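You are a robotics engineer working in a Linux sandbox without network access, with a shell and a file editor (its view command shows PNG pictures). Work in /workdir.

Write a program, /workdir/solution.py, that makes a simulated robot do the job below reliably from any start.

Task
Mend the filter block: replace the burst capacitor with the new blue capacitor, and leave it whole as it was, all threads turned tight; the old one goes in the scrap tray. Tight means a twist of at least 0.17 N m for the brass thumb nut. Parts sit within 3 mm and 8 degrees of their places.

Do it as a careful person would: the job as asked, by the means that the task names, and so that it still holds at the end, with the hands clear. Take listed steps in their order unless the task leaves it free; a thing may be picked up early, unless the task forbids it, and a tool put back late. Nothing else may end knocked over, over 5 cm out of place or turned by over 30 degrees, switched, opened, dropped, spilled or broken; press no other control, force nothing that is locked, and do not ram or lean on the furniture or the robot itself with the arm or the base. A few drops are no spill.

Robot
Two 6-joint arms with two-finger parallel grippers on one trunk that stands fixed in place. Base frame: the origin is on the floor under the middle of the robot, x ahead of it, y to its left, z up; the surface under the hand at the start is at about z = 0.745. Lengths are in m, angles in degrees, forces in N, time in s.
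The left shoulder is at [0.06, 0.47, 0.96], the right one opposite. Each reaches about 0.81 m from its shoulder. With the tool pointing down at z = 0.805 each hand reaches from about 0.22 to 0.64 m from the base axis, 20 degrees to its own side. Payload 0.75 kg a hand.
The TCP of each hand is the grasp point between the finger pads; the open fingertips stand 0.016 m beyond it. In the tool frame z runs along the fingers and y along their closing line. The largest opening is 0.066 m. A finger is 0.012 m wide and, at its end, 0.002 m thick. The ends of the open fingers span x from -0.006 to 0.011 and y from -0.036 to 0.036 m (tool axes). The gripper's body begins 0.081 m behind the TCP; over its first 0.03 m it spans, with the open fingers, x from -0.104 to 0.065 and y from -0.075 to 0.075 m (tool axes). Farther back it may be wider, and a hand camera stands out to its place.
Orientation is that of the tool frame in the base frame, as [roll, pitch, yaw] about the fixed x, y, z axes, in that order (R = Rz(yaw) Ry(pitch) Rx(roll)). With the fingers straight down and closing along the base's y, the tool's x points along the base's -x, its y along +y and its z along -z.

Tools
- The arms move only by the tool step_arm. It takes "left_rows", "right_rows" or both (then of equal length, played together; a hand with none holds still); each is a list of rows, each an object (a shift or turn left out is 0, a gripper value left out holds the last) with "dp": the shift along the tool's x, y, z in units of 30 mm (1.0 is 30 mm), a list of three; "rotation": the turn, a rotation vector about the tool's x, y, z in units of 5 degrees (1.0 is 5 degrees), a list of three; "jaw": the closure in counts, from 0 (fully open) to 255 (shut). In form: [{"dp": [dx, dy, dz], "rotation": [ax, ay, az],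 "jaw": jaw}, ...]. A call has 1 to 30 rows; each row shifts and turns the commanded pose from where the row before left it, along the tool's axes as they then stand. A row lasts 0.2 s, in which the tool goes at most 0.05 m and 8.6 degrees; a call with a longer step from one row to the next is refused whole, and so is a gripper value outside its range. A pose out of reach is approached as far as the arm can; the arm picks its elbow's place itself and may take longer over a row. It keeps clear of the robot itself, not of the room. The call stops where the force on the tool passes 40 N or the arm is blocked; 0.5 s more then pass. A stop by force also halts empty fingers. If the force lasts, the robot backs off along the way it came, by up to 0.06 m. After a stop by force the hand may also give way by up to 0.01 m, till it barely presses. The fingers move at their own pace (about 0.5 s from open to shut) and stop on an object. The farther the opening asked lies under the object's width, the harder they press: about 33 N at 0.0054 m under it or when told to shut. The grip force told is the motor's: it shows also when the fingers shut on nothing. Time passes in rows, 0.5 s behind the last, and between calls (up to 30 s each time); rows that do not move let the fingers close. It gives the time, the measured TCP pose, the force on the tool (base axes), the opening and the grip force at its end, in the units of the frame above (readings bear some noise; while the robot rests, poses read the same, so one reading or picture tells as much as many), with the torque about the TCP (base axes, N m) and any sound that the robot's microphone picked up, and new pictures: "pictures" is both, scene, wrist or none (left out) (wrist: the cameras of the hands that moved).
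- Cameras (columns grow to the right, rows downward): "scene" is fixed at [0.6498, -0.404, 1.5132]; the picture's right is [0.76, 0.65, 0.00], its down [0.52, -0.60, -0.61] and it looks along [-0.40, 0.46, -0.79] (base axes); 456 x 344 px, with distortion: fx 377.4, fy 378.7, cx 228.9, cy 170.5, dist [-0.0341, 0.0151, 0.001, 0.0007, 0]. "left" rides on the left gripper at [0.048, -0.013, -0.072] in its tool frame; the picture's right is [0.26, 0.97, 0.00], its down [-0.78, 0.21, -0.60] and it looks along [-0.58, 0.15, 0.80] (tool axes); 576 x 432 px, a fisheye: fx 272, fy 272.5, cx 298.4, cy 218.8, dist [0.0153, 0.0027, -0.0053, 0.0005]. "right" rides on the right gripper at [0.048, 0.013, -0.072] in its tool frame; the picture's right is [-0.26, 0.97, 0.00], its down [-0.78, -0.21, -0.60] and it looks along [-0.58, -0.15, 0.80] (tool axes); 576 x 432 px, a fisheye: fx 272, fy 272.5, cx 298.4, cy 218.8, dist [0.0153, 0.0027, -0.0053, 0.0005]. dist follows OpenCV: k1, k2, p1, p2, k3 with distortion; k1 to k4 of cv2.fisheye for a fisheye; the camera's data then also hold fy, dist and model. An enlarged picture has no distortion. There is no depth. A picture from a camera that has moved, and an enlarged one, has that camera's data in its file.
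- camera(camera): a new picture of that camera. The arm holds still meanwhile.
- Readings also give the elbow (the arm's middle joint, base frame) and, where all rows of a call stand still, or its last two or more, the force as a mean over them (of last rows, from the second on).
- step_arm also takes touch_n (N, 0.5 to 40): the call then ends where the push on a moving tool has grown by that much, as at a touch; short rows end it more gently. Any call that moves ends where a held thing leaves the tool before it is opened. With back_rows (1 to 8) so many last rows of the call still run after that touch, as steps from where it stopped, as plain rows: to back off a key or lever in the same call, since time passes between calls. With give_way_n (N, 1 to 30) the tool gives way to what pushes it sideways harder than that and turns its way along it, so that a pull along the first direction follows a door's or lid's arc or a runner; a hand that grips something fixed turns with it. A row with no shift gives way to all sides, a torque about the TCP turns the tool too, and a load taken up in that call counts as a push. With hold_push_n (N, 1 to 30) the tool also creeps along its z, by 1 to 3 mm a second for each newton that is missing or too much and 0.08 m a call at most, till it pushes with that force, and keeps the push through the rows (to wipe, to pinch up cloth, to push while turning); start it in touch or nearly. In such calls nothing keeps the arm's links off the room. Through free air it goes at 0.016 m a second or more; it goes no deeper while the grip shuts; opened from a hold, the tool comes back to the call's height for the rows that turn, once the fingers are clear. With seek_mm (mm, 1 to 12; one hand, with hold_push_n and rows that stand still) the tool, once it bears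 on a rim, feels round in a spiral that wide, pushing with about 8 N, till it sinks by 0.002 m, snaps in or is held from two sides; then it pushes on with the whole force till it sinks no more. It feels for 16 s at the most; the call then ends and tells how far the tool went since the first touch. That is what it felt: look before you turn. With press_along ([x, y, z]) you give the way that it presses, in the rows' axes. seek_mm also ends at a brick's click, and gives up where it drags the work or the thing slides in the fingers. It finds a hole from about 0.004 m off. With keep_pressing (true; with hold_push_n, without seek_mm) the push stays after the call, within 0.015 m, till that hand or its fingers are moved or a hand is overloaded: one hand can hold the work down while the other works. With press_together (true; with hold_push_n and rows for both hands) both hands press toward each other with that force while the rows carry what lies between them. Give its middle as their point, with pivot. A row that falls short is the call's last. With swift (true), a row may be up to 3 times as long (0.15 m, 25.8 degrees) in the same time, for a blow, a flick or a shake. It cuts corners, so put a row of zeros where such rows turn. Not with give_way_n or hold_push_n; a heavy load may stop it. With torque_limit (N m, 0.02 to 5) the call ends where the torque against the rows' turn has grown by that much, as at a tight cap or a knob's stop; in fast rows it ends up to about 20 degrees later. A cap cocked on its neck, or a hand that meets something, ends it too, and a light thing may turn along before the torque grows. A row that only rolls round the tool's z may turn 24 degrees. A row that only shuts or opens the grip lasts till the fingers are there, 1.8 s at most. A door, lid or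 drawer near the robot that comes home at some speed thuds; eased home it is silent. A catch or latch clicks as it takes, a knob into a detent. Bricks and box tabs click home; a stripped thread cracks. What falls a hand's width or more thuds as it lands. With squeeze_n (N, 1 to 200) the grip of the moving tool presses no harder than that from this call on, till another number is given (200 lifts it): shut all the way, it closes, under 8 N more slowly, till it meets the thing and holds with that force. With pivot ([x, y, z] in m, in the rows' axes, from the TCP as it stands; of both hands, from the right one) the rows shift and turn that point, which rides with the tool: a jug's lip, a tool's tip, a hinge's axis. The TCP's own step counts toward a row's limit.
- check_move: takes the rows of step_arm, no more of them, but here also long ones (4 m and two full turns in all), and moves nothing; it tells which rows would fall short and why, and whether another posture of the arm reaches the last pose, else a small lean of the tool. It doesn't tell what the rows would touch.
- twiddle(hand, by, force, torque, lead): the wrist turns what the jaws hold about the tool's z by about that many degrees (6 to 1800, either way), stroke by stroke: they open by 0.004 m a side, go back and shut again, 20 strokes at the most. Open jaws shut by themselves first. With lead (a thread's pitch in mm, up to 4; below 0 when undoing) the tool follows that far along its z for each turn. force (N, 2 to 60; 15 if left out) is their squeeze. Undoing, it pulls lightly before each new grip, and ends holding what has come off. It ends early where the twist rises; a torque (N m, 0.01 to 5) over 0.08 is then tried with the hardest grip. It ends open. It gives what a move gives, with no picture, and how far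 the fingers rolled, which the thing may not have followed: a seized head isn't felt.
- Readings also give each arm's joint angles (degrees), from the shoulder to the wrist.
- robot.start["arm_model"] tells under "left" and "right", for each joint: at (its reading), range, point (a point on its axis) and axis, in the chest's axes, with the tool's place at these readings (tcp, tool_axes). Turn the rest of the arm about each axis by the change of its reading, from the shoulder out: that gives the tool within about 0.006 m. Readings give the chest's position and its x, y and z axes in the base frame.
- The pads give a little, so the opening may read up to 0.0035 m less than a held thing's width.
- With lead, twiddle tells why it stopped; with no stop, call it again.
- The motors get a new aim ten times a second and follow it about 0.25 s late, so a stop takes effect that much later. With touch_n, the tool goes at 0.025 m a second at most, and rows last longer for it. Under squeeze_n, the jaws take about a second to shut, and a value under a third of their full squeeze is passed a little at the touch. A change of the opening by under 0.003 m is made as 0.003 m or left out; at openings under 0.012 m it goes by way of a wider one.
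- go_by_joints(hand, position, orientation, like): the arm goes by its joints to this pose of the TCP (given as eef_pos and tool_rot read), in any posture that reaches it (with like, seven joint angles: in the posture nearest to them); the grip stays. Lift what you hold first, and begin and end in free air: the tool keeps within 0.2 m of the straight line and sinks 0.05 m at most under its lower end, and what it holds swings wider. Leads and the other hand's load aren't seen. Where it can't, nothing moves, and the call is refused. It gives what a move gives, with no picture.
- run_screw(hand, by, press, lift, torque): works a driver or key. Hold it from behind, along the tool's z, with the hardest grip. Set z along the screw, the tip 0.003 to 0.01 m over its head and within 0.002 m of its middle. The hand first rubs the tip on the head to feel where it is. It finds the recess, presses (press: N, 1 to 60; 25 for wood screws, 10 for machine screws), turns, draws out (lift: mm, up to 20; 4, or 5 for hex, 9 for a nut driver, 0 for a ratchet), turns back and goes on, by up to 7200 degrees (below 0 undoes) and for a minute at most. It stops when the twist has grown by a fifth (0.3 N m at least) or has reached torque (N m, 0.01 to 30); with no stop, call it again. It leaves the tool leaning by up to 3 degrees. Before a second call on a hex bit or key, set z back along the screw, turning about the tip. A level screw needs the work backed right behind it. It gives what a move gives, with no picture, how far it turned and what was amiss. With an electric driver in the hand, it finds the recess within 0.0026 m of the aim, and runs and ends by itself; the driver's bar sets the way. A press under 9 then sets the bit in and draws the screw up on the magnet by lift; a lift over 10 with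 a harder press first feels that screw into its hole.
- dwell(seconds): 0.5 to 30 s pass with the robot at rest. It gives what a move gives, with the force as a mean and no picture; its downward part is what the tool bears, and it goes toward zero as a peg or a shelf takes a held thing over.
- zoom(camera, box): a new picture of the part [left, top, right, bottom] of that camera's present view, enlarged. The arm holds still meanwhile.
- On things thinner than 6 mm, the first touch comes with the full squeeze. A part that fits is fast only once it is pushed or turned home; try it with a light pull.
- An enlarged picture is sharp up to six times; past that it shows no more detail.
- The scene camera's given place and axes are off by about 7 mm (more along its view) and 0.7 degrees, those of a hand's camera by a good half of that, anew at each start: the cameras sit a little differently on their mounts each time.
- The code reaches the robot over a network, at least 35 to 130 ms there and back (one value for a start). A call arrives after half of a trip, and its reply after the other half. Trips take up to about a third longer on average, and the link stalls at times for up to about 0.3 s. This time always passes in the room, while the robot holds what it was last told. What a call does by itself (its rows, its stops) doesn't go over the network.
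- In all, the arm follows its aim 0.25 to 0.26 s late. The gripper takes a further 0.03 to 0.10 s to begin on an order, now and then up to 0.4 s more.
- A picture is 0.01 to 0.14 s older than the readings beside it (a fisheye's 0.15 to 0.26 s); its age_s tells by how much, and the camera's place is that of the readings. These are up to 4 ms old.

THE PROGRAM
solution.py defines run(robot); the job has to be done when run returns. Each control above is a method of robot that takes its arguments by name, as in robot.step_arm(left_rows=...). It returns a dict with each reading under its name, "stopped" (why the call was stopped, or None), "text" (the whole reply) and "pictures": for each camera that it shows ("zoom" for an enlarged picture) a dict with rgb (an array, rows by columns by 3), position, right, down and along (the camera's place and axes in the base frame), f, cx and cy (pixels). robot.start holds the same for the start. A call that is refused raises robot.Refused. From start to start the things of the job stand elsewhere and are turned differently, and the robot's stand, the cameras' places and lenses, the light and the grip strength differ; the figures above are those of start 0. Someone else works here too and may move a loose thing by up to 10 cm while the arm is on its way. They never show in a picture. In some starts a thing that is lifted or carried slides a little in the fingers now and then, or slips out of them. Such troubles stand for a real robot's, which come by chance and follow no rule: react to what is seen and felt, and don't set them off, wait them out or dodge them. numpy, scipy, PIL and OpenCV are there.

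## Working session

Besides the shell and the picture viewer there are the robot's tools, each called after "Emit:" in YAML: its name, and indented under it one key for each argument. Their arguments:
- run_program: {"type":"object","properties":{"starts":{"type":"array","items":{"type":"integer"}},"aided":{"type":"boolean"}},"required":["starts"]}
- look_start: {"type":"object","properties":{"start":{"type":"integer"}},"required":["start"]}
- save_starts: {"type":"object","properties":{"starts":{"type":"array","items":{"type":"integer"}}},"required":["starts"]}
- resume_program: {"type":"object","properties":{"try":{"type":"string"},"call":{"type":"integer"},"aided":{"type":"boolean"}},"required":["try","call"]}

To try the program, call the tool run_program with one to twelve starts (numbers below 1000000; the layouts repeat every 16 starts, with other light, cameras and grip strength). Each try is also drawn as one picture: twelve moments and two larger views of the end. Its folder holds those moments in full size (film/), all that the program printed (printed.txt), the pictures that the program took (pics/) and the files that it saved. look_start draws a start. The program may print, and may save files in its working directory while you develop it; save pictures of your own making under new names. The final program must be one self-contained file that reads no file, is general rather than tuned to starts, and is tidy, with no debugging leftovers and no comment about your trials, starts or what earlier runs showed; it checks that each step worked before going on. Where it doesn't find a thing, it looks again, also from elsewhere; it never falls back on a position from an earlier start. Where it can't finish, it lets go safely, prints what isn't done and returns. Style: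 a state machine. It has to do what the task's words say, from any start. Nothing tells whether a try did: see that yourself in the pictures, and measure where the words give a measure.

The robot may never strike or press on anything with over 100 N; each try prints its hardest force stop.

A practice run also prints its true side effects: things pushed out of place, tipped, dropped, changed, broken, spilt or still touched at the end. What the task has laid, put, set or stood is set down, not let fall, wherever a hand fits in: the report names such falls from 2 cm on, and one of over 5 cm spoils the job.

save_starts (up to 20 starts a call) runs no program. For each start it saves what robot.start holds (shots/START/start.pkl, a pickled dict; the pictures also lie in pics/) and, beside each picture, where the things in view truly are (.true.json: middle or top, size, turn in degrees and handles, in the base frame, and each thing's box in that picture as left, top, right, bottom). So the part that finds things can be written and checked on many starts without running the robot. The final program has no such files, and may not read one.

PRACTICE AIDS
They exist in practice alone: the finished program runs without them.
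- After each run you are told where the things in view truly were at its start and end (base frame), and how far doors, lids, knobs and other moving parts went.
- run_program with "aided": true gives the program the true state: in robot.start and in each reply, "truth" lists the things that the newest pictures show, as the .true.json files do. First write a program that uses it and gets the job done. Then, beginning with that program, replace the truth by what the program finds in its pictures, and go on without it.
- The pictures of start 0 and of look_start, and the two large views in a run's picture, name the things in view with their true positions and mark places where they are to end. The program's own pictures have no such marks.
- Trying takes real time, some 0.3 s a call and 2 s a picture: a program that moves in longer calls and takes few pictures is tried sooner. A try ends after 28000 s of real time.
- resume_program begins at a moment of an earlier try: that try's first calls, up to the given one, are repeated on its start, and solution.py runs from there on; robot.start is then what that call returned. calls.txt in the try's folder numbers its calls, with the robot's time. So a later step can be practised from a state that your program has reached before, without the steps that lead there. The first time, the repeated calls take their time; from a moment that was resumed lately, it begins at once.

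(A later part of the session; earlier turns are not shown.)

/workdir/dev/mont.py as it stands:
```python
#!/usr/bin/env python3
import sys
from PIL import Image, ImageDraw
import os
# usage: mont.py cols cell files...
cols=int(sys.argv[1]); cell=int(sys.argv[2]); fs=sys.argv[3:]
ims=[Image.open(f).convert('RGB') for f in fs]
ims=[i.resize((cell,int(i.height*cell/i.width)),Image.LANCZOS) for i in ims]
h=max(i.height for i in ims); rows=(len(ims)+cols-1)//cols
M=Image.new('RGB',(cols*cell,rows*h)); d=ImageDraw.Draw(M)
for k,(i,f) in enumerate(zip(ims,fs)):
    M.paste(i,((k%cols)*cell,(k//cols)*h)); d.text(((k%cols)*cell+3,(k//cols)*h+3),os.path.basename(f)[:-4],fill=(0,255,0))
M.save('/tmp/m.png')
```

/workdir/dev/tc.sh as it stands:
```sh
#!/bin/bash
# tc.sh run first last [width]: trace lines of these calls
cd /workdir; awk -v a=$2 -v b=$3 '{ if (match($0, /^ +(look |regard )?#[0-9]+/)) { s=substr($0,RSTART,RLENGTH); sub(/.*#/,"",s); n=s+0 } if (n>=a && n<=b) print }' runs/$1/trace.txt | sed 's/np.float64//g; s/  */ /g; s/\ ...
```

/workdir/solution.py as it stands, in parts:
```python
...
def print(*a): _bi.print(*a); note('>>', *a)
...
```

```bash
cd /workdir; dev/tc.sh 061_start423 206 320 175 | grep -v "line_up\|look #\|enclose\|cross"
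```

```text
 recognise cover True share 0.97 of 1 [-82.56 -203.45 -23.77] yaw -0 lean 0.2 <grey fi [-82, -204, -43] -90.0 0>
 #210 r grip/take n=1 squee=200 p=[-81.9 -201.5 -23.9] tilt=[-0.1 -0.4] j=-42 sp=346 F=[0.4, 1.8, 4.7] tw=-0.08 gap=57.3 
 #211 r lift n=14 p=[-82.9 -205.8 8.9] tilt=[-0.4 -0.5] j=-43 sp=348 F=[-0.6, 1.2, -3.3] tw=0.01 gap=57.3 
 regard #216 cover True share 0.97 of 1 held [1.52 -0.28 2.13] place [1.8 3.8 39.11] <grey fi [2, 4, 21] -90.0 0>
 regard #223 cover True share 0.96 of 1 held [1.52 -0.28 2.14] place [-1.43 -1.8 23.74] <grey fi [-1, -2, 6] -90.0 1>
 regard #227 cover True share 0.96 of 1 held [1.52 -0.28 2.14] place [0.41 -0.67 23.1 ] <grey fi [1, 0, 5] -90.0 1>
 #228 r insert n=27 touch=4 p=[1.2 3.6 20.5] tilt=[0.9 0. ] j=-34 sp=560 F=[-1.3, -0.5, -0.3] tw=-0.01 gap=57.3 STOP 9 
 #229 r press/insert n=10 hold_=5 p=[1.9 4. 20.6] tilt=[1.1 0.2] j=-34 sp=560 F=[1.1, 0.9, 3.8] tw=0.05 gap=57.3 
 #230 r insert n=8 touch=0.5 p=[1.9 3.9 20.7] tilt=[1.1 0.2] j=-34 sp=560 F=[-0.9, -0.8, 0.0] tw=-0.03 gap=57.3 STOP 1 
 #231 r press/insert n=2 hold_=5 seek_=5 p=[-4.1 7.8 19.8] tilt=[1.3 -0.4] j=-31 sp=561 F=[-0.1, -1.6, 10.0] tw=-0.08 gap=57.3 
 #232 r insert n=8 touch=0.5 p=[-4.1 7.6 19.8] tilt=[1.3 -0.4] j=-31 sp=561 F=[-0.7, -1.9, 0.2] tw=0.05 gap=57.3 STOP 1 
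 regard #233 cover True share 0.96 of 1 held [1.68 -0.33 1.9 ] place [-3.77 5.86 17.93] <grey fi [-3, 6, 0] -91.0 1>
 #234 r insert n=3 p=[-4.1 4.9 21.2] tilt=[1.2 -1.2] j=-31 sp=561 F=[2.5, 0.8, -4.5] tw=0.12 gap=57.3 
 regard #237 cover True share 0.96 of 1 held [1.67 -0.34 1.9 ] place [-2.68 0.6 39.13] <grey fi [-2, 1, 21] -90.0 0>
 regard #241 cover True share 0.96 of 1 held [1.68 -0.34 1.89] place [0.06 0.13 24.13] <grey fi [1, 0, 6] -90.0 1>
 #242 r insert n=27 touch=4 p=[1. 2.1 20.6] tilt=[0.9 -0.7] j=-34 sp=561 F=[0.0, -0.7, 0.3] tw=0.04 gap=57.3 STOP 7 
 #243 r press/insert n=10 hold_=5 p=[2.1 3.8 20.5] tilt=[1.3 -0.3] j=-34 sp=561 F=[0.6, -0.1, 2.1] tw=-0.01 gap=57.3 
 #244 r insert n=8 touch=0.5 p=[2. 3.6 20.5] tilt=[1.3 -0.3] j=-34 sp=561 F=[-0.7, -0.8, -0.5] tw=0.01 gap=57.3 STOP 1 
 #245 r press/insert n=2 hold_=5 seek_=5 p=[-1.5 7.6 17.1] tilt=[1.3 -0.3] j=-32 sp=562 F=[-1.9, -5.4, 3.7] tw=0.07 gap=57.3 
 #246 r insert n=8 touch=0.5 p=[-1.4 7.8 16.9] tilt=[1.4 -0.3] j=-32 sp=562 F=[-0.4, -0.7, 0.9] tw=0.04 gap=57.3 STOP 1 
 regard #247 cover True share 0.96 of 1 held [1.68 -0.38 1.7 ] place [-1.02 6.14 15.21] <grey fi [0, 6, -3] -91.0 1>
 #248 r insert n=4 p=[-2.4 4.7 20.5] tilt=[0.8 -1.3] j=-32 sp=563 F=[1.0, 0.6, -3.4] tw=0.05 gap=57.3 
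 regard #251 cover True share 0.96 of 1 held [1.69 -0.38 1.7 ] place [-1.44 2.94 41.03] <grey fi [-1, 3, 23] -90.0 1>
 regard #258 cover True share 0.96 of 1 held [1.69 -0.38 1.7 ] place [0.38 -0.79 24.17] <grey fi [1, 0, 6] -90.0 1>
 #259 r insert n=27 touch=4 p=[1.5 2.4 21. ] tilt=[0.9 0.5] j=-34 sp=558 F=[-0.9, -0.9, -0.7] tw=0.01 gap=57.3 STOP 9 
 #260 r press/insert n=10 hold_=5 p=[2.5 4. 20.3] tilt=[1.2 0.9] j=-34 sp=558 F=[-0.3, -1.2, 4.7] tw=0.04 gap=57.3 
 #261 r insert n=8 touch=0.5 p=[1.5 3.3 20.1] tilt=[0.9 0.7] j=-34 sp=558 F=[-1.4, -1.8, -1.7] tw=-0.02 gap=57.3 STOP 1 
 #262 r press/insert n=2 hold_=5 seek_=5 p=[-0.3 -1.4 16.7] tilt=[0.5 0.3] j=-34 sp=555 F=[-2.1, -4.5, 2.4] tw=0.02 gap=57.3 
 #263 r insert n=8 touch=0.5 p=[-0.2 -1.4 16.6] tilt=[0.5 0.2] j=-34 sp=555 F=[-0.5, -0.1, 0.7] tw=0.01 gap=57.3 STOP 1 
 regard #264 cover True share 0.97 of 1 held [1.63 -0.42 1.47] place [0.24 -3.02 15.08] <grey fi [1, -3, -3] -90.0 0>
 #265 r insert n=4 p=[0.5 -1.9 28.6] tilt=[0.1 -0.8] j=-34 sp=560 F=[-1.0, -2.0, -2.6] tw=-0.01 gap=57.3 
>> seat_cover: the cover does not go into its place
== recover at call 265
 #267 r back_off n=5 p=[-0.2 -3.2 42.8] tilt=[-0.5 -1.5] j=-34 sp=564 F=[-0.9, -0.2, -3.2] tw=-0.02 gap=57.3 
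 regard #272 cover True share 0.97 of 1 held [1.51 -0.31 2.94] place [-82.88 -205.02 -0.71] <grey fi [-82, -206, -20] -90.0 1>
 #273 r set_down n=3 p=[-82.6 -204.5 -7. ] tilt=[0.6 -0.1] j=-42 sp=343 F=[-0.2, -0.8, -0.3] tw=-0.01 gap=57.3 
 #274 r set_down n=18 touch=4 p=[-82.2 -203.8 -20.5] tilt=[0.8 0. ] j=-42 sp=342 F=[-0.5, 0.3, 2.7] tw=0.00 gap=57.3 STOP 10 
 #275 r grip/release n=1 p=[-82. -203.9 -20.5] tilt=[0.9 0. ] j=-42 sp=341 F=[1.0, 1.2, -0.4] tw=0.00 gap=65.9 
 #276 r release n=5 p=[-84.8 -205.4 0.4] tilt=[0.5 -0.5] j=-42 sp=343 F=[0.0, -0.4, -2.9] tw=0.09 gap=65.9 
== seat_cover at call 276
 recognise cover True share 0.90 of 1 [-80.58 -205.97 -23.98] yaw -0 lean 0.2 <grey fi [-81, -206, -43] -90.0 0>
 recognise cover True share 0.97 of 1 [-81.18 -205.43 -23.6 ] yaw -0 lean 0.3 <grey fi [-81, -206, -43] -90.0 0>
 #285 r grip/take n=1 squee=200 p=[-82.5 -204.4 -24.2] tilt=[-0.3 -0.8] j=-42 sp=345 F=[1.4, 0.9, 2.5] tw=-0.10 gap=57.3 
 #286 r lift n=14 p=[-84.7 -205.8 9.8] tilt=[-0.2 -1.1] j=-42 sp=348 F=[0.0, -0.4, -3.7] tw=0.04 gap=57.3 
 regard #291 cover True share 0.96 of 1 held [1.14 -0.3 -0.67] place [0.29 2.26 39.47] <grey fi [1, 3, 21] -90.0 1>
 regard #294 cover True share 0.97 of 1 held [1.14 -0.3 -0.67] place [0.83 -0.09 25.07] <grey fi [2, 0, 7] -90.0 0>
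 #295 r insert n=27 touch=4 p=[1.7 1.1 17.7] tilt=[-0. -0.5] j=-34 sp=561 F=[-0.7, -0.7, 0.0] tw=-0.02 gap=57.3 STOP 9 
 #296 r press/insert n=10 hold_=5 p=[2.5 1.9 17.8] tilt=[0.3 -0.3] j=-34 sp=561 F=[0.7, -0.6, 4.5] tw=0.04 gap=57.3 
 #297 r insert n=8 touch=0.5 p=[1.8 1.8 17.8] tilt=[0.1 -0.3] j=-34 sp=561 F=[-1.6, -1.8, -1.5] tw=-0.01 gap=57.3 STOP 1 
 #298 r press/insert n=2 hold_=5 seek_=5 p=[0.3 7.3 17.6] tilt=[0.3 -0.2] j=-31 sp=564 F=[2.7, 4.7, 4.4] tw=-0.05 gap=57.3 
 #299 r insert n=8 touch=0.5 p=[0.3 7.2 17.7] tilt=[0.3 -0.2] j=-31 sp=564 F=[-1.4, -0.7, -0.3] tw=0.01 gap=57.3 STOP 1 
 regard #300 cover True share 0.97 of 1 held [1.02 -0.39 -0.83] place [0.68 6.21 18.52] <grey fi [0, 6, 0] -92.0 1>
 #301 r insert n=3 p=[-1.2 4.6 19. ] tilt=[-0.1 -0.9] j=-31 sp=564 F=[0.8, 1.3, -1.8] tw=-0.01 gap=57.3 
 regard #304 cover True share 0.97 of 1 held [1.02 -0.4 -0.85] place [0.02 1.92 40.41] <grey fi [0, 3, 22] -90.0 1>
 regard #308 cover True share 0.97 of 1 held [1.02 -0.41 -0.86] place [0.13 -0.2 24.19] <grey fi [-1, 0, 6] -90.0 1>
 #309 r insert n=27 touch=4 p=[1. 2.2 17.1] tilt=[0.4 0.1] j=-34 sp=559 F=[1.2, 2.5, 2.2] tw=0.03 gap=57.3 STOP 8 
 #310 r press/insert n=10 hold_=5 p=[-0.2 2.2 3.7] tilt=[0.2 0.1] j=-34 sp=557 F=[0.4, 0.5, 0.5] tw=0.09 gap=57.3 
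 #311 r insert n=8 touch=0.5 p=[-0.7 0.1 0.1] tilt=[0.2 -0.2] j=-34 sp=556 F=[-0.6, -1.3, -3.0] tw=0.02 gap=57.3 STOP 1 
 regard #312 cover True share 0.96 of 1 held [1.13 -0.41 -0.9 ] place [-0.27 -1.01 1.03] <grey fi [-1, -1, -17] -91.0 1>
 #313 r press/seat_cover n=10 hold_=4 p=[0.1 2. -0.6] tilt=[0.2 0. ] j=-34 sp=557 F=[-3.3, -2.8, 4.5] tw=0.05 gap=57.3 
 #314 r seat_cover n=8 touch=0.5 p=[0.1 2. -0.6] tilt=[0.2 0. ] j=-34 sp=557 F=[-3.2, -2.2, 1.4] tw=0.03 gap=57.3 STOP 1 
 #315 r grip/release n=1 p=[0.4 1.5 -0.5] tilt=[0.3 -0.1] j=-34 sp=557 F=[-2.7, -2.0, -0.8] tw=0.02 gap=65.9 
 #316 r release n=5 p=[-1. 1.2 17.5] tilt=[-0.7 -1.1] j=-34 sp=563 F=[-0.5, 0.3, -1.3] tw=0.08 gap=65.9 
 recognise cover True share 0.81 of 1 [0.28 1.01 -0.21] yaw -0 lean 0.4 <grey fi [0, 1, -18] -91.0 0>
== seat_nut at call 319
```

```bash
cd /workdir; cat src/[0-9]*.py > solution.py; cp solution.py dev/solution_C.py; python3 -m pyflakes solution.py 2>&1 | head; python3 -c "import solution; print('ok')"; grep -n "open(\|pickle\|truth\|/workdir\|note(" solution.py; awk 'length>120' solution.py | wc -l; grep -n "print(" solution.py; wc -l solution.py; md5sum solution.py
```

```text
python3.13: No module named pyflakes
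ok
0
1464:                print(f'{state.__name__}: {trouble}')
1806:                print(f'Not done: {task}')
1816 solution.py
f6574c96d5704fc66bfa0adfbfc28f1c  solution.py
```

Emit:
run_program:
  starts: [512,513,514,515,516,517,518,519,520,521,522,523]

```text
start 512: the program ran to its end; ended at 709 s after 409 calls; force stops 0; side effects: none; picture: runs/062_start512/film.png
truly, at the start (base frame, m): grey filter cover middle [0.375, 0.03, 0.8], turned -90.0 degrees; blue capacitor middle [0.472, 0.245, 0.768], turned 171.0 degrees; brass thumb nut middle [0.375, 0.094, 0.823], turned -90.0 degrees; brass thumb nut middle [0.375, -0.034, 0.823], turned -90.0 degrees; scrap tray top [0.398, -0.195, 0.761], turned -90.0 degrees; filter block middle [0.403, 0.03, 0.793], turned -90.0 degrees; scrap tray middle [0.398, -0.195, 0.769], turned -90.0 degrees; spare preamp valve middle [0.585, 0.245, 0.798], turned -90.0 degrees; filter board middle [0.388, 0.03, 0.761], turned -90.0 degrees; spare rectifier valve middle [0.58, 0.36, 0.815], turned -90.0 degrees; valve rack middle [0.565, 0.3, 0.756], turned -90.0 degrees; speaker plug middle [0.528, -0.17, 0.752], turned -177.0 degrees; dummy load middle [0.607, -0.09, 0.781], turned -90.0 degrees; test button middle [0.717, 0.205, 0.822], slid to -0.0 (shut 0.0, open 0.002); valve type knob middle [0.711, 0.32, 0.829], turned to -0.0 degrees (shut -50.0, open 100.0); bench outlet switch middle [0.709, 0.1, 0.784], turned to -12.0 degrees (shut -12.0, open 12.0)
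truly, at the end (base frame, m): grey filter cover middle [0.374, 0.029, 0.8], turned -90.0 degrees; brass thumb nut middle [0.374, 0.093, 0.823], turned 108.0 degrees; brass thumb nut middle [0.374, -0.035, 0.823], turned 125.0 degrees; burst capacitor middle [0.416, -0.208, 0.772], turned -60.0 degrees; scrap tray top [0.397, -0.195, 0.761], turned -90.0 degrees; scrap tray middle [0.397, -0.195, 0.769], turned -90.0 degrees; spare rectifier valve middle [0.58, 0.36, 0.815], turned -90.0 degrees; glass fuse middle [0.537, 0.26, 0.779], turned -90.0 degrees; valve rack middle [0.565, 0.3, 0.756], turned -90.0 degrees; spare preamp valve middle [0.585, 0.245, 0.798], turned -90.0 degrees; speaker lead middle [0.574, -0.315, 0.748]; speaker plug middle [0.528, -0.17, 0.752], turned -177.0 degrees; filter block middle [0.402, 0.029, 0.793], turned -90.0 degrees; filter board middle [0.387, 0.03, 0.761], turned -90.0 degrees; amplifier cord middle [0.661, -0.328, 0.768]
truly, parts that move: test button slides from 0 (shut) to 2 (open) mm: -0 at the start, -0 to -0 on the way, -0 at the end; valve type knob turns from -50 (shut) to 100 (open) degrees: -0 at the start, -0 to -0 on the way, -0 at the end; bench outlet switch turns from -12 (shut) to 12 (open) degrees: -12 at the start, -12 to -12 on the way, -12 at the end; valve tester switch turns from -12 (shut) to 12 (open) degrees: -12 at the start, -12 to -12 on the way, -12 at the end; rectifier retainer turns from 0 (shut) to 14 (open) degrees: -0 at the start, -0 to -0 on the way, -0 at the end

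start 513: the program ran to its end; ended at 751 s after 428 calls; force stops 0; side effects: none; picture: runs/062_start513/film.png
truly, at the start (base frame, m): grey filter cover middle [0.475, 0.13, 0.8], turned -90.0 degrees; blue capacitor middle [0.514, 0.366, 0.768], turned -54.0 degrees; brass thumb nut middle [0.475, 0.194, 0.823], turned -90.0 degrees; brass thumb nut middle [0.475, 0.066, 0.823], turned -90.0 degrees; scrap tray top [0.498, -0.095, 0.761], turned -90.0 degrees; scrap tray middle [0.498, -0.095, 0.769], turned -90.0 degrees; filter block middle [0.503, 0.13, 0.793], turned -90.0 degrees; filter board middle [0.488, 0.13, 0.761], turned -90.0 degrees; speaker plug middle [0.628, -0.07, 0.752], turned -177.0 degrees; dummy load middle [0.708, 0.01, 0.781], turned -90.0 degrees; blackened fuse middle [0.637, 0.315, 0.779], turned -90.0 degrees
truly, at the end (base frame, m): grey filter cover middle [0.475, 0.131, 0.8], turned -90.0 degrees; brass thumb nut middle [0.475, 0.194, 0.823], turned 157.0 degrees; brass thumb nut middle [0.475, 0.066, 0.823], turned 65.0 degrees; burst capacitor middle [0.48, -0.087, 0.772], turned -149.0 degrees; scrap tray top [0.498, -0.096, 0.761], turned -90.0 degrees; filter block middle [0.503, 0.13, 0.793], turned -90.0 degrees; filter board middle [0.488, 0.13, 0.761], turned -90.0 degrees; blackened fuse middle [0.637, 0.315, 0.779], turned -90.0 degrees; scrap tray middle [0.498, -0.096, 0.769], turned -90.0 degrees; spare rectifier valve middle [0.68, 0.46, 0.815], turned -90.0 degrees; spare preamp valve middle [0.685, 0.345, 0.798], turned -90.0 degrees; valve rack middle [0.665, 0.4, 0.756], turned -90.0 degrees; spare power valve middle [0.68, 0.52, 0.817], turned -90.0 degrees
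truly, parts that move: test button slides from 0 (shut) to 2 (open) mm: -0 at the start, -0 to -0 on the way, -0 at the end; valve type knob turns from -50 (shut) to 100 (open) degrees: -0 at the start, -0 to -0 on the way, -0 at the end; bench outlet switch turns from -12 (shut) to 12 (open) degrees: -12 at the start, -12 to -12 on the way, -12 at the end; valve tester switch turns from -12 (shut) to 12 (open) degrees: -12 at the start, -12 to -12 on the way, -12 at the end
seat_cover: the left hand was stopped: stopped in row 4 (left hand): the held thing left the tool; the commanded pose is now the measured one

start 514: the program ran to its end; ended at 812 s after 431 calls; force stops 0; side effects: none; picture: runs/062_start514/film.png
truly, at the start (base frame, m): grey filter cover middle [0.375, 0.03, 0.8], turned -90.0 degrees; blue capacitor middle [0.387, 0.226, 0.768], turned -55.0 degrees; brass thumb nut middle [0.375, 0.094, 0.823], turned -90.0 degrees; brass thumb nut middle [0.375, -0.034, 0.823], turned -90.0 degrees; scrap tray top [0.398, -0.195, 0.761], turned -90.0 degrees; filter block middle [0.403, 0.03, 0.793], turned -90.0 degrees; filter board middle [0.388, 0.03, 0.761], turned -90.0 degrees; spare preamp valve middle [0.585, 0.245, 0.798], turned -90.0 degrees; scrap tray middle [0.398, -0.195, 0.769], turned -90.0 degrees; valve rack middle [0.565, 0.3, 0.756], turned -90.0 degrees; spare rectifier valve middle [0.58, 0.36, 0.815], turned -90.0 degrees; speaker plug middle [0.528, -0.17, 0.752], turned -177.0 degrees; test button middle [0.717, 0.205, 0.822], slid to -0.0 (shut 0.0, open 0.002); dummy load middle [0.607, -0.09, 0.781], turned -90.0 degrees
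truly, at the end (base frame, m): grey filter cover middle [0.374, 0.03, 0.8], turned -90.0 degrees; brass thumb nut middle [0.375, 0.093, 0.823], turned 126.0 degrees; brass thumb nut middle [0.374, -0.035, 0.823], turned 155.0 degrees; burst capacitor middle [0.42, -0.209, 0.772], turned -60.0 degrees; scrap tray top [0.398, -0.195, 0.761], turned -90.0 degrees; scrap tray middle [0.398, -0.195, 0.769], turned -90.0 degrees; spare rectifier valve middle [0.58, 0.36, 0.815], turned -90.0 degrees; blackened fuse middle [0.537, 0.215, 0.779], turned -90.0 degrees; valve rack middle [0.565, 0.3, 0.756], turned -90.0 degrees; speaker lead middle [0.574, -0.315, 0.748]; spare preamp valve middle [0.585, 0.245, 0.798], turned -90.0 degrees; speaker plug middle [0.528, -0.17, 0.752], turned -177.0 degrees; filter block middle [0.402, 0.029, 0.793], turned -90.0 degrees; filter board middle [0.388, 0.03, 0.761], turned -90.0 degrees; amplifier cord middle [0.661, -0.328, 0.768]
truly, parts that move: test button slides from 0 (shut) to 2 (open) mm: -0 at the start, -0 to -0 on the way, -0 at the end; valve type knob turns from -50 (shut) to 100 (open) degrees: -0 at the start, -0 to -0 on the way, -0 at the end; bench outlet switch turns from -12 (shut) to 12 (open) degrees: -12 at the start, -12 to -12 on the way, -12 at the end

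start 515: the program ran to its end; ended at 721 s after 417 calls; force stops 0; side effects: none; picture: runs/062_start515/film.png
truly, at the start (base frame, m): grey filter cover middle [0.425, 0.08, 0.8], turned -90.0 degrees; blue capacitor middle [0.344, 0.152, 0.768], turned -86.0 degrees; brass thumb nut middle [0.425, 0.144, 0.823], turned -90.0 degrees; brass thumb nut middle [0.425, 0.016, 0.823], turned -90.0 degrees; scrap tray top [0.448, -0.145, 0.761], turned -90.0 degrees; scrap tray middle [0.448, -0.145, 0.769], turned -90.0 degrees; filter block middle [0.453, 0.08, 0.793], turned -90.0 degrees; filter board middle [0.438, 0.08, 0.761], turned -90.0 degrees; speaker plug middle [0.578, -0.12, 0.752], turned -177.0 degrees; spare preamp valve middle [0.635, 0.295, 0.798], turned -90.0 degrees; valve rack middle [0.615, 0.35, 0.756], turned -90.0 degrees; dummy load middle [0.657, -0.04, 0.781], turned -90.0 degrees; spare rectifier valve middle [0.63, 0.41, 0.815], turned -90.0 degrees; speaker lead middle [0.624, -0.265, 0.748]; test button middle [0.767, 0.255, 0.822], slid to -0.0 (shut 0.0, open 0.002)
truly, at the end (base frame, m): grey filter cover middle [0.426, 0.079, 0.8], turned -90.0 degrees; brass thumb nut middle [0.425, 0.144, 0.823], turned 155.0 degrees; brass thumb nut middle [0.425, 0.016, 0.823], turned -60.0 degrees; burst capacitor middle [0.427, -0.14, 0.772], turned -150.0 degrees; scrap tray top [0.448, -0.145, 0.761], turned -90.0 degrees; scrap tray middle [0.448, -0.145, 0.769], turned -90.0 degrees; blackened fuse middle [0.587, 0.265, 0.779], turned -90.0 degrees; valve rack middle [0.615, 0.35, 0.756], turned -90.0 degrees; spare preamp valve middle [0.635, 0.295, 0.798], turned -90.0 degrees; filter block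 middle [0.453, 0.08, 0.793], turned -90.0 degrees; filter board middle [0.438, 0.08, 0.761], turned -90.0 degrees; speaker lead middle [0.624, -0.265, 0.748]; speaker plug middle [0.578, -0.12, 0.752], turned -177.0 degrees
truly, parts that move: test button slides from 0 (shut) to 2 (open) mm: -0 at the start, -0 to -0 on the way, -0 at the end; valve type knob turns from -50 (shut) to 100 (open) degrees: -0 at the start, -0 to -0 on the way, -0 at the end; bench outlet switch turns from -12 (shut) to 12 (open) degrees: -12 at the start, -12 to -12 on the way, -12 at the end

start 516: the program ran to its end; ended at 753 s after 408 calls; force stops 0; side effects: none; picture: runs/062_start516/film.png
truly, at the start (base frame, m): grey filter cover middle [0.425, -0.02, 0.8], turned -90.0 degrees; blue capacitor middle [0.411, 0.216, 0.768], turned 60.0 degrees; brass thumb nut middle [0.425, 0.044, 0.823], turned -90.0 degrees; brass thumb nut middle [0.425, -0.084, 0.823], turned -90.0 degrees; scrap tray top [0.448, -0.245, 0.761], turned -90.0 degrees; scrap tray middle [0.448, -0.245, 0.769], turned -90.0 degrees; filter block middle [0.453, -0.02, 0.793], turned -90.0 degrees; filter board middle [0.438, -0.02, 0.761], turned -90.0 degrees; speaker plug middle [0.578, -0.22, 0.752], turned -177.0 degrees; dummy load middle [0.657, -0.14, 0.781], turned -90.0 degrees; speaker lead middle [0.624, -0.365, 0.748]; spare preamp valve middle [0.635, 0.195, 0.798], turned -90.0 degrees; amplifier plug middle [0.755, -0.028, 0.793], turned -90.0 degrees; spare rectifier valve middle [0.63, 0.31, 0.815], turned -90.0 degrees; amplifier cord middle [0.711, -0.378, 0.768]; valve rack middle [0.615, 0.25, 0.756], turned -90.0 degrees
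truly, at the end (base frame, m): grey filter cover middle [0.424, -0.021, 0.8], turned -90.0 degrees; brass thumb nut middle [0.424, 0.043, 0.823], turned 111.0 degrees; brass thumb nut middle [0.424, -0.085, 0.823], turned 140.0 degrees; burst capacitor middle [0.469, -0.26, 0.772], turned -61.0 degrees; scrap tray top [0.448, -0.245, 0.761], turned -90.0 degrees; scrap tray middle [0.448, -0.245, 0.769], turned -90.0 degrees; spare power valve middle [0.63, 0.37, 0.817], turned -90.0 degrees; spare rectifier valve middle [0.63, 0.31, 0.815], turned -90.0 degrees; glass fuse middle [0.587, 0.21, 0.779], turned -90.0 degrees; speaker plug middle [0.578, -0.22, 0.752], turned -177.0 degrees; speaker lead middle [0.624, -0.365, 0.748]; valve rack middle [0.615, 0.25, 0.756], turned -90.0 degrees; spare preamp valve middle [0.635, 0.195, 0.798], turned -90.0 degrees; glass beaker middle [0.68, 0.455, 0.8], turned -90.0 degrees; filter block middle [0.452, -0.021, 0.793], turned -90.0 degrees
truly, parts that move: test button slides from 0 (shut) to 2 (open) mm: -0 at the start, -0 to -0 on the way, -0 at the end; valve type knob turns from -50 (shut) to 100 (open) degrees: -0 at the start, -0 to -0 on the way, -0 at the end; bench outlet switch turns from -12 (shut) to 12 (open) degrees: -12 at the start, -12 to -12 on the way, -12 at the end

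start 517: the program ran to its end; ended at 726 s after 399 calls; force stops 0; side effects: none; picture: runs/062_start517/film.png
truly, at the start (base frame, m): grey filter cover middle [0.375, 0.13, 0.8], turned -90.0 degrees; blue capacitor middle [0.34, 0.267, 0.768], turned 44.0 degrees; brass thumb nut middle [0.375, 0.194, 0.823], turned -90.0 degrees; brass thumb nut middle [0.375, 0.066, 0.823], turned -90.0 degrees; scrap tray top [0.398, -0.095, 0.761], turned -90.0 degrees; scrap tray middle [0.398, -0.095, 0.769], turned -90.0 degrees; filter block middle [0.403, 0.13, 0.793], turned -90.0 degrees; filter board middle [0.388, 0.13, 0.761], turned -90.0 degrees; speaker plug middle [0.528, -0.07, 0.752], turned -177.0 degrees; dummy load middle [0.608, 0.01, 0.781], turned -90.0 degrees; spare rectifier valve middle [0.58, 0.46, 0.815], turned -90.0 degrees; spare preamp valve middle [0.585, 0.345, 0.798], turned -90.0 degrees; spare power valve middle [0.58, 0.52, 0.817], turned -90.0 degrees; valve rack middle [0.565, 0.4, 0.756], turned -90.0 degrees; speaker lead middle [0.574, -0.215, 0.748]; amplifier plug middle [0.705, 0.122, 0.793], turned -90.0 degrees
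truly, at the end (base frame, m): grey filter cover middle [0.374, 0.13, 0.8], turned -90.0 degrees; brass thumb nut middle [0.374, 0.194, 0.823], turned 158.0 degrees; brass thumb nut middle [0.374, 0.066, 0.823], turned 97.0 degrees; burst capacitor middle [0.373, -0.079, 0.772], turned -150.0 degrees; scrap tray top [0.398, -0.095, 0.761], turned -90.0 degrees; blackened fuse middle [0.537, 0.315, 0.779], turned -90.0 degrees; filter block middle [0.402, 0.13, 0.793], turned -90.0 degrees; filter board middle [0.388, 0.13, 0.761], turned -90.0 degrees; spare preamp valve middle [0.585, 0.345, 0.798], turned -90.0 degrees; valve rack middle [0.565, 0.4, 0.756], turned -90.0 degrees; scrap tray middle [0.398, -0.095, 0.769], turned -90.0 degrees; rectifier retainer middle [0.623, -0.538, 0.857], turned to -0.0 degrees (shut 0.0, open 14.0); fuse cap middle [0.594, -0.65, 0.896], turned -91.0 degrees; speaker lead middle [0.574, -0.215, 0.748]; rectifier valve middle [0.637, -0.547, 0.833], turned -91.0 degrees; left power valve retainer middle [0.622, -0.604, 0.857], turned to -0.0 degrees (shut 0.0, open 14.0)
truly, parts that move: valve type knob turns from -50 (shut) to 100 (open) degrees: -0 at the start, -0 to -0 on the way, -0 at the end; test button slides from 0 (shut) to 2 (open) mm: -0 at the start, -0 to -0 on the way, -0 at the end; valve tester switch turns from -12 (shut) to 12 (open) degrees: -12 at the start, -12 to -12 on the way, -12 at the end; bench outlet switch turns from -12 (shut) to 12 (open) degrees: -12 at the start, -12 to -12 on the way, -12 at the end; rectifier retainer turns from 0 (shut) to 14 (open) degrees: -0 at the start, -0 to -0 on the way, -0 at the end; left power valve retainer turns from 0 (shut) to 14 (open) degrees: -0 at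 the start, -0 to -0 on the way, -0 at the end

start 518: the program ran to its end; ended at 759 s after 412 calls; force stops 0; side effects: none; picture: runs/062_start518/film.png
truly, at the start (base frame, m): grey filter cover middle [0.425, 0.03, 0.8], turned -90.0 degrees; blue capacitor middle [0.35, 0.137, 0.768], turned -171.0 degrees; brass thumb nut middle [0.425, 0.094, 0.823], turned -90.0 degrees; brass thumb nut middle [0.425, -0.034, 0.823], turned -90.0 degrees; scrap tray top [0.448, -0.195, 0.761], turned -90.0 degrees; scrap tray middle [0.448, -0.195, 0.769], turned -90.0 degrees; filter block middle [0.453, 0.03, 0.793], turned -90.0 degrees; filter board middle [0.438, 0.03, 0.761], turned -90.0 degrees; speaker plug middle [0.578, -0.17, 0.752], turned -177.0 degrees; spare preamp valve middle [0.635, 0.245, 0.798], turned -90.0 degrees; dummy load middle [0.657, -0.09, 0.781], turned -90.0 degrees; spare rectifier valve middle [0.63, 0.36, 0.815], turned -90.0 degrees; valve rack middle [0.615, 0.3, 0.756], turned -90.0 degrees; speaker lead middle [0.624, -0.315, 0.748]; spare power valve middle [0.63, 0.42, 0.817], turned -90.0 degrees; amplifier cord middle [0.711, -0.328, 0.768]
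truly, at the end (base frame, m): grey filter cover middle [0.423, 0.027, 0.8], turned -90.0 degrees; brass thumb nut middle [0.423, 0.091, 0.823], turned 124.0 degrees; brass thumb nut middle [0.423, -0.037, 0.823], turned 95.0 degrees; burst capacitor middle [0.468, -0.213, 0.772], turned 120.0 degrees; scrap tray top [0.447, -0.197, 0.761], turned -90.0 degrees; scrap tray middle [0.447, -0.197, 0.769], turned -90.0 degrees; spare power valve middle [0.63, 0.42, 0.817], turned -90.0 degrees; spare rectifier valve middle [0.63, 0.36, 0.815], turned -90.0 degrees; glass fuse middle [0.587, 0.26, 0.779], turned -90.0 degrees; blackened fuse middle [0.587, 0.215, 0.779], turned -90.0 degrees; valve rack middle [0.615, 0.3, 0.756], turned -90.0 degrees; speaker lead middle [0.624, -0.315, 0.748]; spare preamp valve middle [0.635, 0.245, 0.798], turned -90.0 degrees; speaker plug middle [0.578, -0.17, 0.752], turned -177.0 degrees; filter block middle [0.451, 0.027, 0.793], turned -90.0 degrees
truly, parts that move: test button slides from 0 (shut) to 2 (open) mm: -0 at the start, -0 to -0 on the way, -0 at the end; valve type knob turns from -50 (shut) to 100 (open) degrees: -0 at the start, -0 to -0 on the way, -0 at the end; bench outlet switch turns from -12 (shut) to 12 (open) degrees: -12 at the start, -12 to -12 on the way, -12 at the end

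start 519: the program ran to its end; ended at 734 s after 428 calls; force stops 0; side effects: none; picture: runs/062_start519/film.png
truly, at the start (base frame, m): grey filter cover middle [0.375, -0.02, 0.8], turned -90.0 degrees; blue capacitor middle [0.356, 0.11, 0.768], turned 76.0 degrees; brass thumb nut middle [0.375, 0.044, 0.823], turned -90.0 degrees; brass thumb nut middle [0.375, -0.084, 0.823], turned -90.0 degrees; scrap tray top [0.398, -0.245, 0.761], turned -90.0 degrees; blackened fuse middle [0.537, 0.165, 0.779], turned -90.0 degrees; glass fuse middle [0.537, 0.21, 0.779], turned -90.0 degrees; scrap tray middle [0.398, -0.245, 0.769], turned -90.0 degrees; spare preamp valve middle [0.585, 0.195, 0.798], turned -90.0 degrees; filter block middle [0.403, -0.02, 0.793], turned -90.0 degrees; spare rectifier valve middle [0.58, 0.31, 0.815], turned -90.0 degrees; valve rack middle [0.565, 0.25, 0.756], turned -90.0 degrees; filter board middle [0.388, -0.02, 0.761], turned -90.0 degrees; speaker plug middle [0.528, -0.22, 0.752], turned -177.0 degrees; spare power valve middle [0.58, 0.37, 0.817], turned -90.0 degrees; dummy load middle [0.607, -0.14, 0.781], turned -90.0 degrees
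truly, at the end (base frame, m): grey filter cover middle [0.375, -0.02, 0.8], turned -90.0 degrees; brass thumb nut middle [0.374, 0.043, 0.823], turned 123.0 degrees; brass thumb nut middle [0.374, -0.085, 0.823], turned 157.0 degrees; burst capacitor middle [0.418, -0.259, 0.772], turned -61.0 degrees; scrap tray top [0.398, -0.245, 0.761], turned -90.0 degrees; scrap tray middle [0.398, -0.245, 0.769], turned -90.0 degrees; spare rectifier valve middle [0.58, 0.31, 0.815], turned -90.0 degrees; glass fuse middle [0.537, 0.21, 0.779], turned -90.0 degrees; speaker plug middle [0.528, -0.22, 0.752], turned -177.0 degrees; speaker lead middle [0.574, -0.365, 0.748]; valve rack middle [0.565, 0.25, 0.756], turned -90.0 degrees; blackened fuse middle [0.537, 0.165, 0.779], turned -90.0 degrees; spare preamp valve middle [0.585, 0.195, 0.798], turned -90.0 degrees; paint brush middle [0.57, 0.64, 0.753], turned -82.0 degrees; amplifier cord middle [0.661, -0.378, 0.768]; filter block middle [0.402, -0.021, 0.793], turned -90.0 degrees
truly, parts that move: bench outlet switch turns from -12 (shut) to 12 (open) degrees: -12 at the start, -12 to -12 on the way, -12 at the end; test button slides from 0 (shut) to 2 (open) mm: -0 at the start, -0 to -0 on the way, -0 at the end; valve type knob turns from -50 (shut) to 100 (open) degrees: -0 at the start, -0 to -0 on the way, -0 at the end

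start 520: the program ran to its end; ended at 720 s after 406 calls; force stops 0; side effects: none; picture: runs/062_start520/film.png
truly, at the start (base frame, m): grey filter cover middle [0.375, 0.03, 0.8], turned -90.0 degrees; blue capacitor middle [0.293, 0.071, 0.768], turned -38.0 degrees; brass thumb nut middle [0.375, 0.094, 0.823], turned -90.0 degrees; brass thumb nut middle [0.375, -0.034, 0.823], turned -90.0 degrees; scrap tray top [0.398, -0.195, 0.761], turned -90.0 degrees; scrap tray middle [0.398, -0.195, 0.769], turned -90.0 degrees; filter block middle [0.403, 0.03, 0.793], turned -90.0 degrees; filter board middle [0.388, 0.03, 0.761], turned -90.0 degrees; blackened fuse middle [0.537, 0.215, 0.779], turned -90.0 degrees; glass fuse middle [0.537, 0.26, 0.779], turned -90.0 degrees; speaker plug middle [0.528, -0.17, 0.752], turned -177.0 degrees; spare preamp valve middle [0.585, 0.245, 0.798], turned -90.0 degrees; spare rectifier valve middle [0.58, 0.36, 0.815], turned -90.0 degrees; dummy load middle [0.608, -0.09, 0.781], turned -90.0 degrees; valve rack middle [0.565, 0.3, 0.756], turned -90.0 degrees
truly, at the end (base frame, m): grey filter cover middle [0.374, 0.029, 0.8], turned -90.0 degrees; brass thumb nut middle [0.374, 0.093, 0.823], turned 125.0 degrees; brass thumb nut middle [0.374, -0.035, 0.823], turned 155.0 degrees; burst capacitor middle [0.418, -0.208, 0.772], turned -60.0 degrees; scrap tray top [0.398, -0.195, 0.761], turned -90.0 degrees; scrap tray middle [0.398, -0.195, 0.769], turned -90.0 degrees; spare power valve middle [0.58, 0.42, 0.817], turned -90.0 degrees; spare rectifier valve middle [0.58, 0.36, 0.815], turned -90.0 degrees; glass fuse middle [0.537, 0.26, 0.779], turned -90.0 degrees; blackened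 fuse middle [0.537, 0.215, 0.779], turned -90.0 degrees; valve rack middle [0.565, 0.3, 0.756], turned -90.0 degrees; spare preamp valve middle [0.585, 0.245, 0.798], turned -90.0 degrees; speaker lead middle [0.574, -0.315, 0.748]; speaker plug middle [0.528, -0.17, 0.752], turned -177.0 degrees; filter block middle [0.402, 0.029, 0.793], turned -90.0 degrees; filter board middle [0.388, 0.03, 0.761], turned -90.0 degrees
truly, parts that move: test button slides from 0 (shut) to 2 (open) mm: -0 at the start, -0 to -0 on the way, -0 at the end; bench outlet switch turns from -12 (shut) to 12 (open) degrees: -12 at the start, -12 to -12 on the way, -12 at the end

start 521: the program ran to its end; ended at 763 s after 439 calls; force stops 0; side effects: none; picture: runs/062_start521/film.png
truly, at the start (base frame, m): grey filter cover middle [0.425, 0.18, 0.8], turned -90.0 degrees; blue capacitor middle [0.344, 0.121, 0.768], turned -176.0 degrees; brass thumb nut middle [0.425, 0.244, 0.823], turned -90.0 degrees; brass thumb nut middle [0.425, 0.116, 0.823], turned -90.0 degrees; scrap tray top [0.448, -0.045, 0.761], turned -90.0 degrees; scrap tray middle [0.448, -0.045, 0.769], turned -90.0 degrees; spare rectifier valve middle [0.63, 0.51, 0.815], turned -90.0 degrees; spare preamp valve middle [0.635, 0.395, 0.798], turned -90.0 degrees; spare power valve middle [0.63, 0.57, 0.817], turned -90.0 degrees; valve rack middle [0.615, 0.45, 0.756], turned -90.0 degrees; filter block middle [0.453, 0.18, 0.793], turned -90.0 degrees; filter board middle [0.438, 0.18, 0.761], turned -90.0 degrees; valve type knob middle [0.761, 0.47, 0.829], turned to -0.0 degrees (shut -50.0, open 100.0); test button middle [0.767, 0.355, 0.822], slid to -0.0 (shut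 0.0, open 0.002); speaker plug middle [0.578, -0.02, 0.752], turned -177.0 degrees; valve tester switch middle [0.764, 0.55, 0.823], turned to -12.0 degrees (shut -12.0, open 12.0)
truly, at the end (base frame, m): grey filter cover middle [0.424, 0.18, 0.8], turned -90.0 degrees; brass thumb nut middle [0.424, 0.244, 0.823], turned 157.0 degrees; brass thumb nut middle [0.424, 0.116, 0.823], turned 155.0 degrees; burst capacitor middle [0.424, -0.031, 0.772], turned -151.0 degrees; scrap tray top [0.448, -0.045, 0.761], turned -90.0 degrees; filter block middle [0.452, 0.18, 0.793], turned -90.0 degrees; filter board middle [0.438, 0.18, 0.761], turned -90.0 degrees; blackened fuse middle [0.587, 0.365, 0.779], turned -90.0 degrees; spare preamp valve middle [0.635, 0.395, 0.798], turned -90.0 degrees; valve rack middle [0.615, 0.45, 0.756], turned -90.0 degrees; rectifier retainer middle [0.673, -0.488, 0.857], turned to -0.0 degrees (shut 0.0, open 14.0); fuse cap middle [0.644, -0.6, 0.896], turned -91.0 degrees; scrap tray middle [0.448, -0.045, 0.769], turned -90.0 degrees; left power valve retainer middle [0.672, -0.554, 0.857], turned to -0.0 degrees (shut 0.0, open 14.0); rectifier valve middle [0.687, -0.497, 0.833], turned -91.0 degrees; amplifier power switch middle [0.639, -0.657, 0.886], turned to -18.0 degrees (shut -18.0, open 18.0)
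truly, parts that move: valve type knob turns from -50 (shut) to 100 (open) degrees: -0 at the start, -0 to -0 on the way, -0 at the end; test button slides from 0 (shut) to 2 (open) mm: -0 at the start, -0 to -0 on the way, -0 at the end; valve tester switch turns from -12 (shut) to 12 (open) degrees: -12 at the start, -12 to -12 on the way, -12 at the end; bench outlet switch turns from -12 (shut) to 12 (open) degrees: -12 at the start, -12 to -12 on the way, -12 at the end; rectifier retainer turns from 0 (shut) to 14 (open) degrees: -0 at the start, -0 to -0 on the way, -0 at the end; left power valve retainer turns from 0 (shut) to 14 (open) degrees: -0 at the start, -0 to -0 on the way, -0 at the end; amplifier power switch turns from -18 (shut) to 18 (open) degrees: -18 at the start, -18 to -18 on the way, -18 at the end

start 522: the program ran to its end; ended at 722 s after 413 calls; force stops 0; side effects: none; picture: runs/062_start522/film.png
truly, at the start (base frame, m): grey filter cover middle [0.425, 0.13, 0.8], turned -90.0 degrees; blue capacitor middle [0.411, 0.295, 0.768], turned -63.0 degrees; brass thumb nut middle [0.425, 0.194, 0.823], turned -90.0 degrees; brass thumb nut middle [0.425, 0.066, 0.823], turned -90.0 degrees; scrap tray top [0.448, -0.095, 0.761], turned -90.0 degrees; scrap tray middle [0.448, -0.095, 0.769], turned -90.0 degrees; filter block middle [0.453, 0.13, 0.793], turned -90.0 degrees; filter board middle [0.438, 0.13, 0.761], turned -90.0 degrees; speaker plug middle [0.578, -0.07, 0.752], turned -177.0 degrees; spare rectifier valve middle [0.63, 0.46, 0.815], turned -90.0 degrees; spare preamp valve middle [0.635, 0.345, 0.798], turned -90.0 degrees; dummy load middle [0.658, 0.01, 0.781], turned -90.0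 degrees; spare power valve middle [0.63, 0.52, 0.817], turned -90.0 degrees; valve rack middle [0.615, 0.4, 0.756], turned -90.0 degrees; speaker lead middle [0.624, -0.215, 0.748]
truly, at the end (base frame, m): grey filter cover middle [0.425, 0.13, 0.8], turned -90.0 degrees; brass thumb nut middle [0.424, 0.194, 0.823], turned 154.0 degrees; brass thumb nut middle [0.424, 0.066, 0.823], turned 123.0 degrees; burst capacitor middle [0.423, -0.076, 0.772], turned -151.0 degrees; scrap tray top [0.448, -0.095, 0.761], turned -90.0 degrees; filter block middle [0.452, 0.13, 0.793], turned -90.0 degrees; filter board middle [0.438, 0.13, 0.761], turned -90.0 degrees; spare rectifier valve middle [0.63, 0.46, 0.815], turned -90.0 degrees; scrap tray middle [0.448, -0.095, 0.769], turned -90.0 degrees; valve rack middle [0.615, 0.4, 0.756], turned -90.0 degrees; spare power valve middle [0.63, 0.52, 0.817], turned -90.0 degrees; rectifier retainer middle [0.673, -0.537, 0.857], turned to -0.0 degrees (shut 0.0, open 14.0); speaker lead middle [0.624, -0.215, 0.748]; rectifier valve middle [0.687, -0.547, 0.833], turned -91.0 degrees
truly, parts that move: test button slides from 0 (shut) to 2 (open) mm: -0 at the start, -0 to -0 on the way, -0 at the end; valve type knob turns from -50 (shut) to 100 (open) degrees: -0 at the start, -0 to -0 on the way, -0 at the end; bench outlet switch turns from -12 (shut) to 12 (open) degrees: -12 at the start, -12 to -12 on the way, -12 at the end; rectifier retainer turns from 0 (shut) to 14 (open) degrees: -0 at the start, -0 to -0 on the way, -0 at the end

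start 523: the program ran to its end; ended at 727 s after 410 calls; force stops 0; side effects: none; picture: runs/062_start523/film.png
truly, at the start (base frame, m): grey filter cover middle [0.375, 0.08, 0.8], turned -90.0 degrees; blue capacitor middle [0.294, 0.128, 0.768], turned 177.0 degrees; brass thumb nut middle [0.375, 0.144, 0.823], turned -90.0 degrees; brass thumb nut middle [0.375, 0.016, 0.823], turned -90.0 degrees; scrap tray top [0.398, -0.145, 0.761], turned -90.0 degrees; spare rectifier valve middle [0.58, 0.41, 0.815], turned -90.0 degrees; spare preamp valve middle [0.585, 0.295, 0.798], turned -90.0 degrees; spare power valve middle [0.58, 0.47, 0.817], turned -90.0 degrees; scrap tray middle [0.398, -0.145, 0.769], turned -90.0 degrees; valve rack middle [0.565, 0.35, 0.756], turned -90.0 degrees; filter block middle [0.403, 0.08, 0.793], turned -90.0 degrees; filter board middle [0.388, 0.08, 0.761], turned -90.0 degrees; valve type knob middle [0.711, 0.37, 0.829], turned to -0.0 degrees (shut -50.0, open 100.0); test button middle [0.717, 0.255, 0.822], slid to -0.0 (shut 0.0, open 0.002); speaker plug middle [0.528, -0.12, 0.752], turned -177.0 degrees; valve tester switch middle [0.714, 0.45, 0.823], turned to -12.0 degrees (shut -12.0, open 12.0)
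truly, at the end (base frame, m): grey filter cover middle [0.374, 0.078, 0.8], turned -90.0 degrees; brass thumb nut middle [0.374, 0.143, 0.823], turned 145.0 degrees; brass thumb nut middle [0.374, 0.015, 0.823], turned 125.0 degrees; burst capacitor middle [0.373, -0.134, 0.772], turned 149.0 degrees; scrap tray top [0.398, -0.145, 0.761], turned -90.0 degrees; blackened fuse middle [0.537, 0.265, 0.779], turned -90.0 degrees; scrap tray middle [0.398, -0.145, 0.769], turned -90.0 degrees; spare power valve middle [0.58, 0.47, 0.817], turned -90.0 degrees; valve rack middle [0.565, 0.35, 0.756], turned -90.0 degrees; spare preamp valve middle [0.585, 0.295, 0.798], turned -90.0 degrees; filter block middle [0.402, 0.079, 0.793], turned -90.0 degrees; filter board middle [0.388, 0.08, 0.761], turned -90.0 degrees; speaker lead middle [0.574, -0.265, 0.748]; rectifier retainer middle [0.623, -0.587, 0.857], turned to -0.0 degrees (shut 0.0, open 14.0); speaker plug middle [0.528, -0.12, 0.752], turned -177.0 degrees; rectifier valve middle [0.637, -0.597, 0.833], turned -91.0 degrees
truly, parts that move: valve type knob turns from -50 (shut) to 100 (open) degrees: -0 at the start, -0 to -0 on the way, -0 at the end; test button slides from 0 (shut) to 2 (open) mm: -0 at the start, -0 to -0 on the way, -0 at the end; valve tester switch turns from -12 (shut) to 12 (open) degrees: -12 at the start, -12 to -12 on the way, -12 at the end; bench outlet switch turns from -12 (shut) to 12 (open) degrees: -12 at the start, -12 to -12 on the way, -12 at the end; rectifier retainer turns from 0 (shut) to 14 (open) degrees: -0 at the start, -0 to -0 on the way, -0 at the end
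```

```bash
cd /workdir; md5sum solution.py dev/solution_C.py; for d in runs/062_start*; do echo "$d: $(cat $d/printed.txt | tr '\n' '|' | cut -c1-200)"; done; cat dev/capshots.py; python3 dev/capshots.py 062; ls runs/062_start518 runs/062_start518/film
```

```text
f6574c96d5704fc66bfa0adfbfc28f1c  solution.py
f6574c96d5704fc66bfa0adfbfc28f1c  dev/solution_C.py
runs/062_start512: 
runs/062_start513: seat_cover: the left hand was stopped: stopped in row 4 (left hand): the held thing left the tool; the commanded pose is now the measured one|
runs/062_start514: 
runs/062_start515: 
runs/062_start516: 
runs/062_start517: 
runs/062_start518: 
runs/062_start519: 
runs/062_start520: 
runs/062_start521: 
runs/062_start522: 
runs/062_start523: 
#!/usr/bin/env python3
"""last blue zoom of each try of a run -> /tmp/m.png"""
import sys, glob, os, subprocess
import numpy as np
from PIL import Image
out=[]
for d in sorted(glob.glob(f'/workdir/runs/{sys.argv[1]}_start*')):
    last=None
    for f in sorted(glob.glob(d+'/pics/*_zoom.png')):
        a=np.asarray(Image.open(f).convert('RGB').resize((64,64)),float)
        if (((a[...,2]-a[...,0])/(a[...,2]+a[...,0]+30))>0.3).mean()>0.08: last=f
    g=f"/tmp/{d.split('start')[-1]}_{os.path.basename(last)}"
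    Image.open(last).save(g); out.append(g)
subprocess.run(['python3','/workdir/dev/mont.py','4','300',*out])
runs/062_start518:
calls.txt
film
film.png
pics
printed.txt
solution.py

runs/062_start518/film:
00_0s.png
01_25s.png
02_62s.png
03_89s.png
04_138s.png
05_178s.png
06_253s.png
07_317s.png
08_438s.png
09_538s.png
10_698s.png
11_759s.png
```

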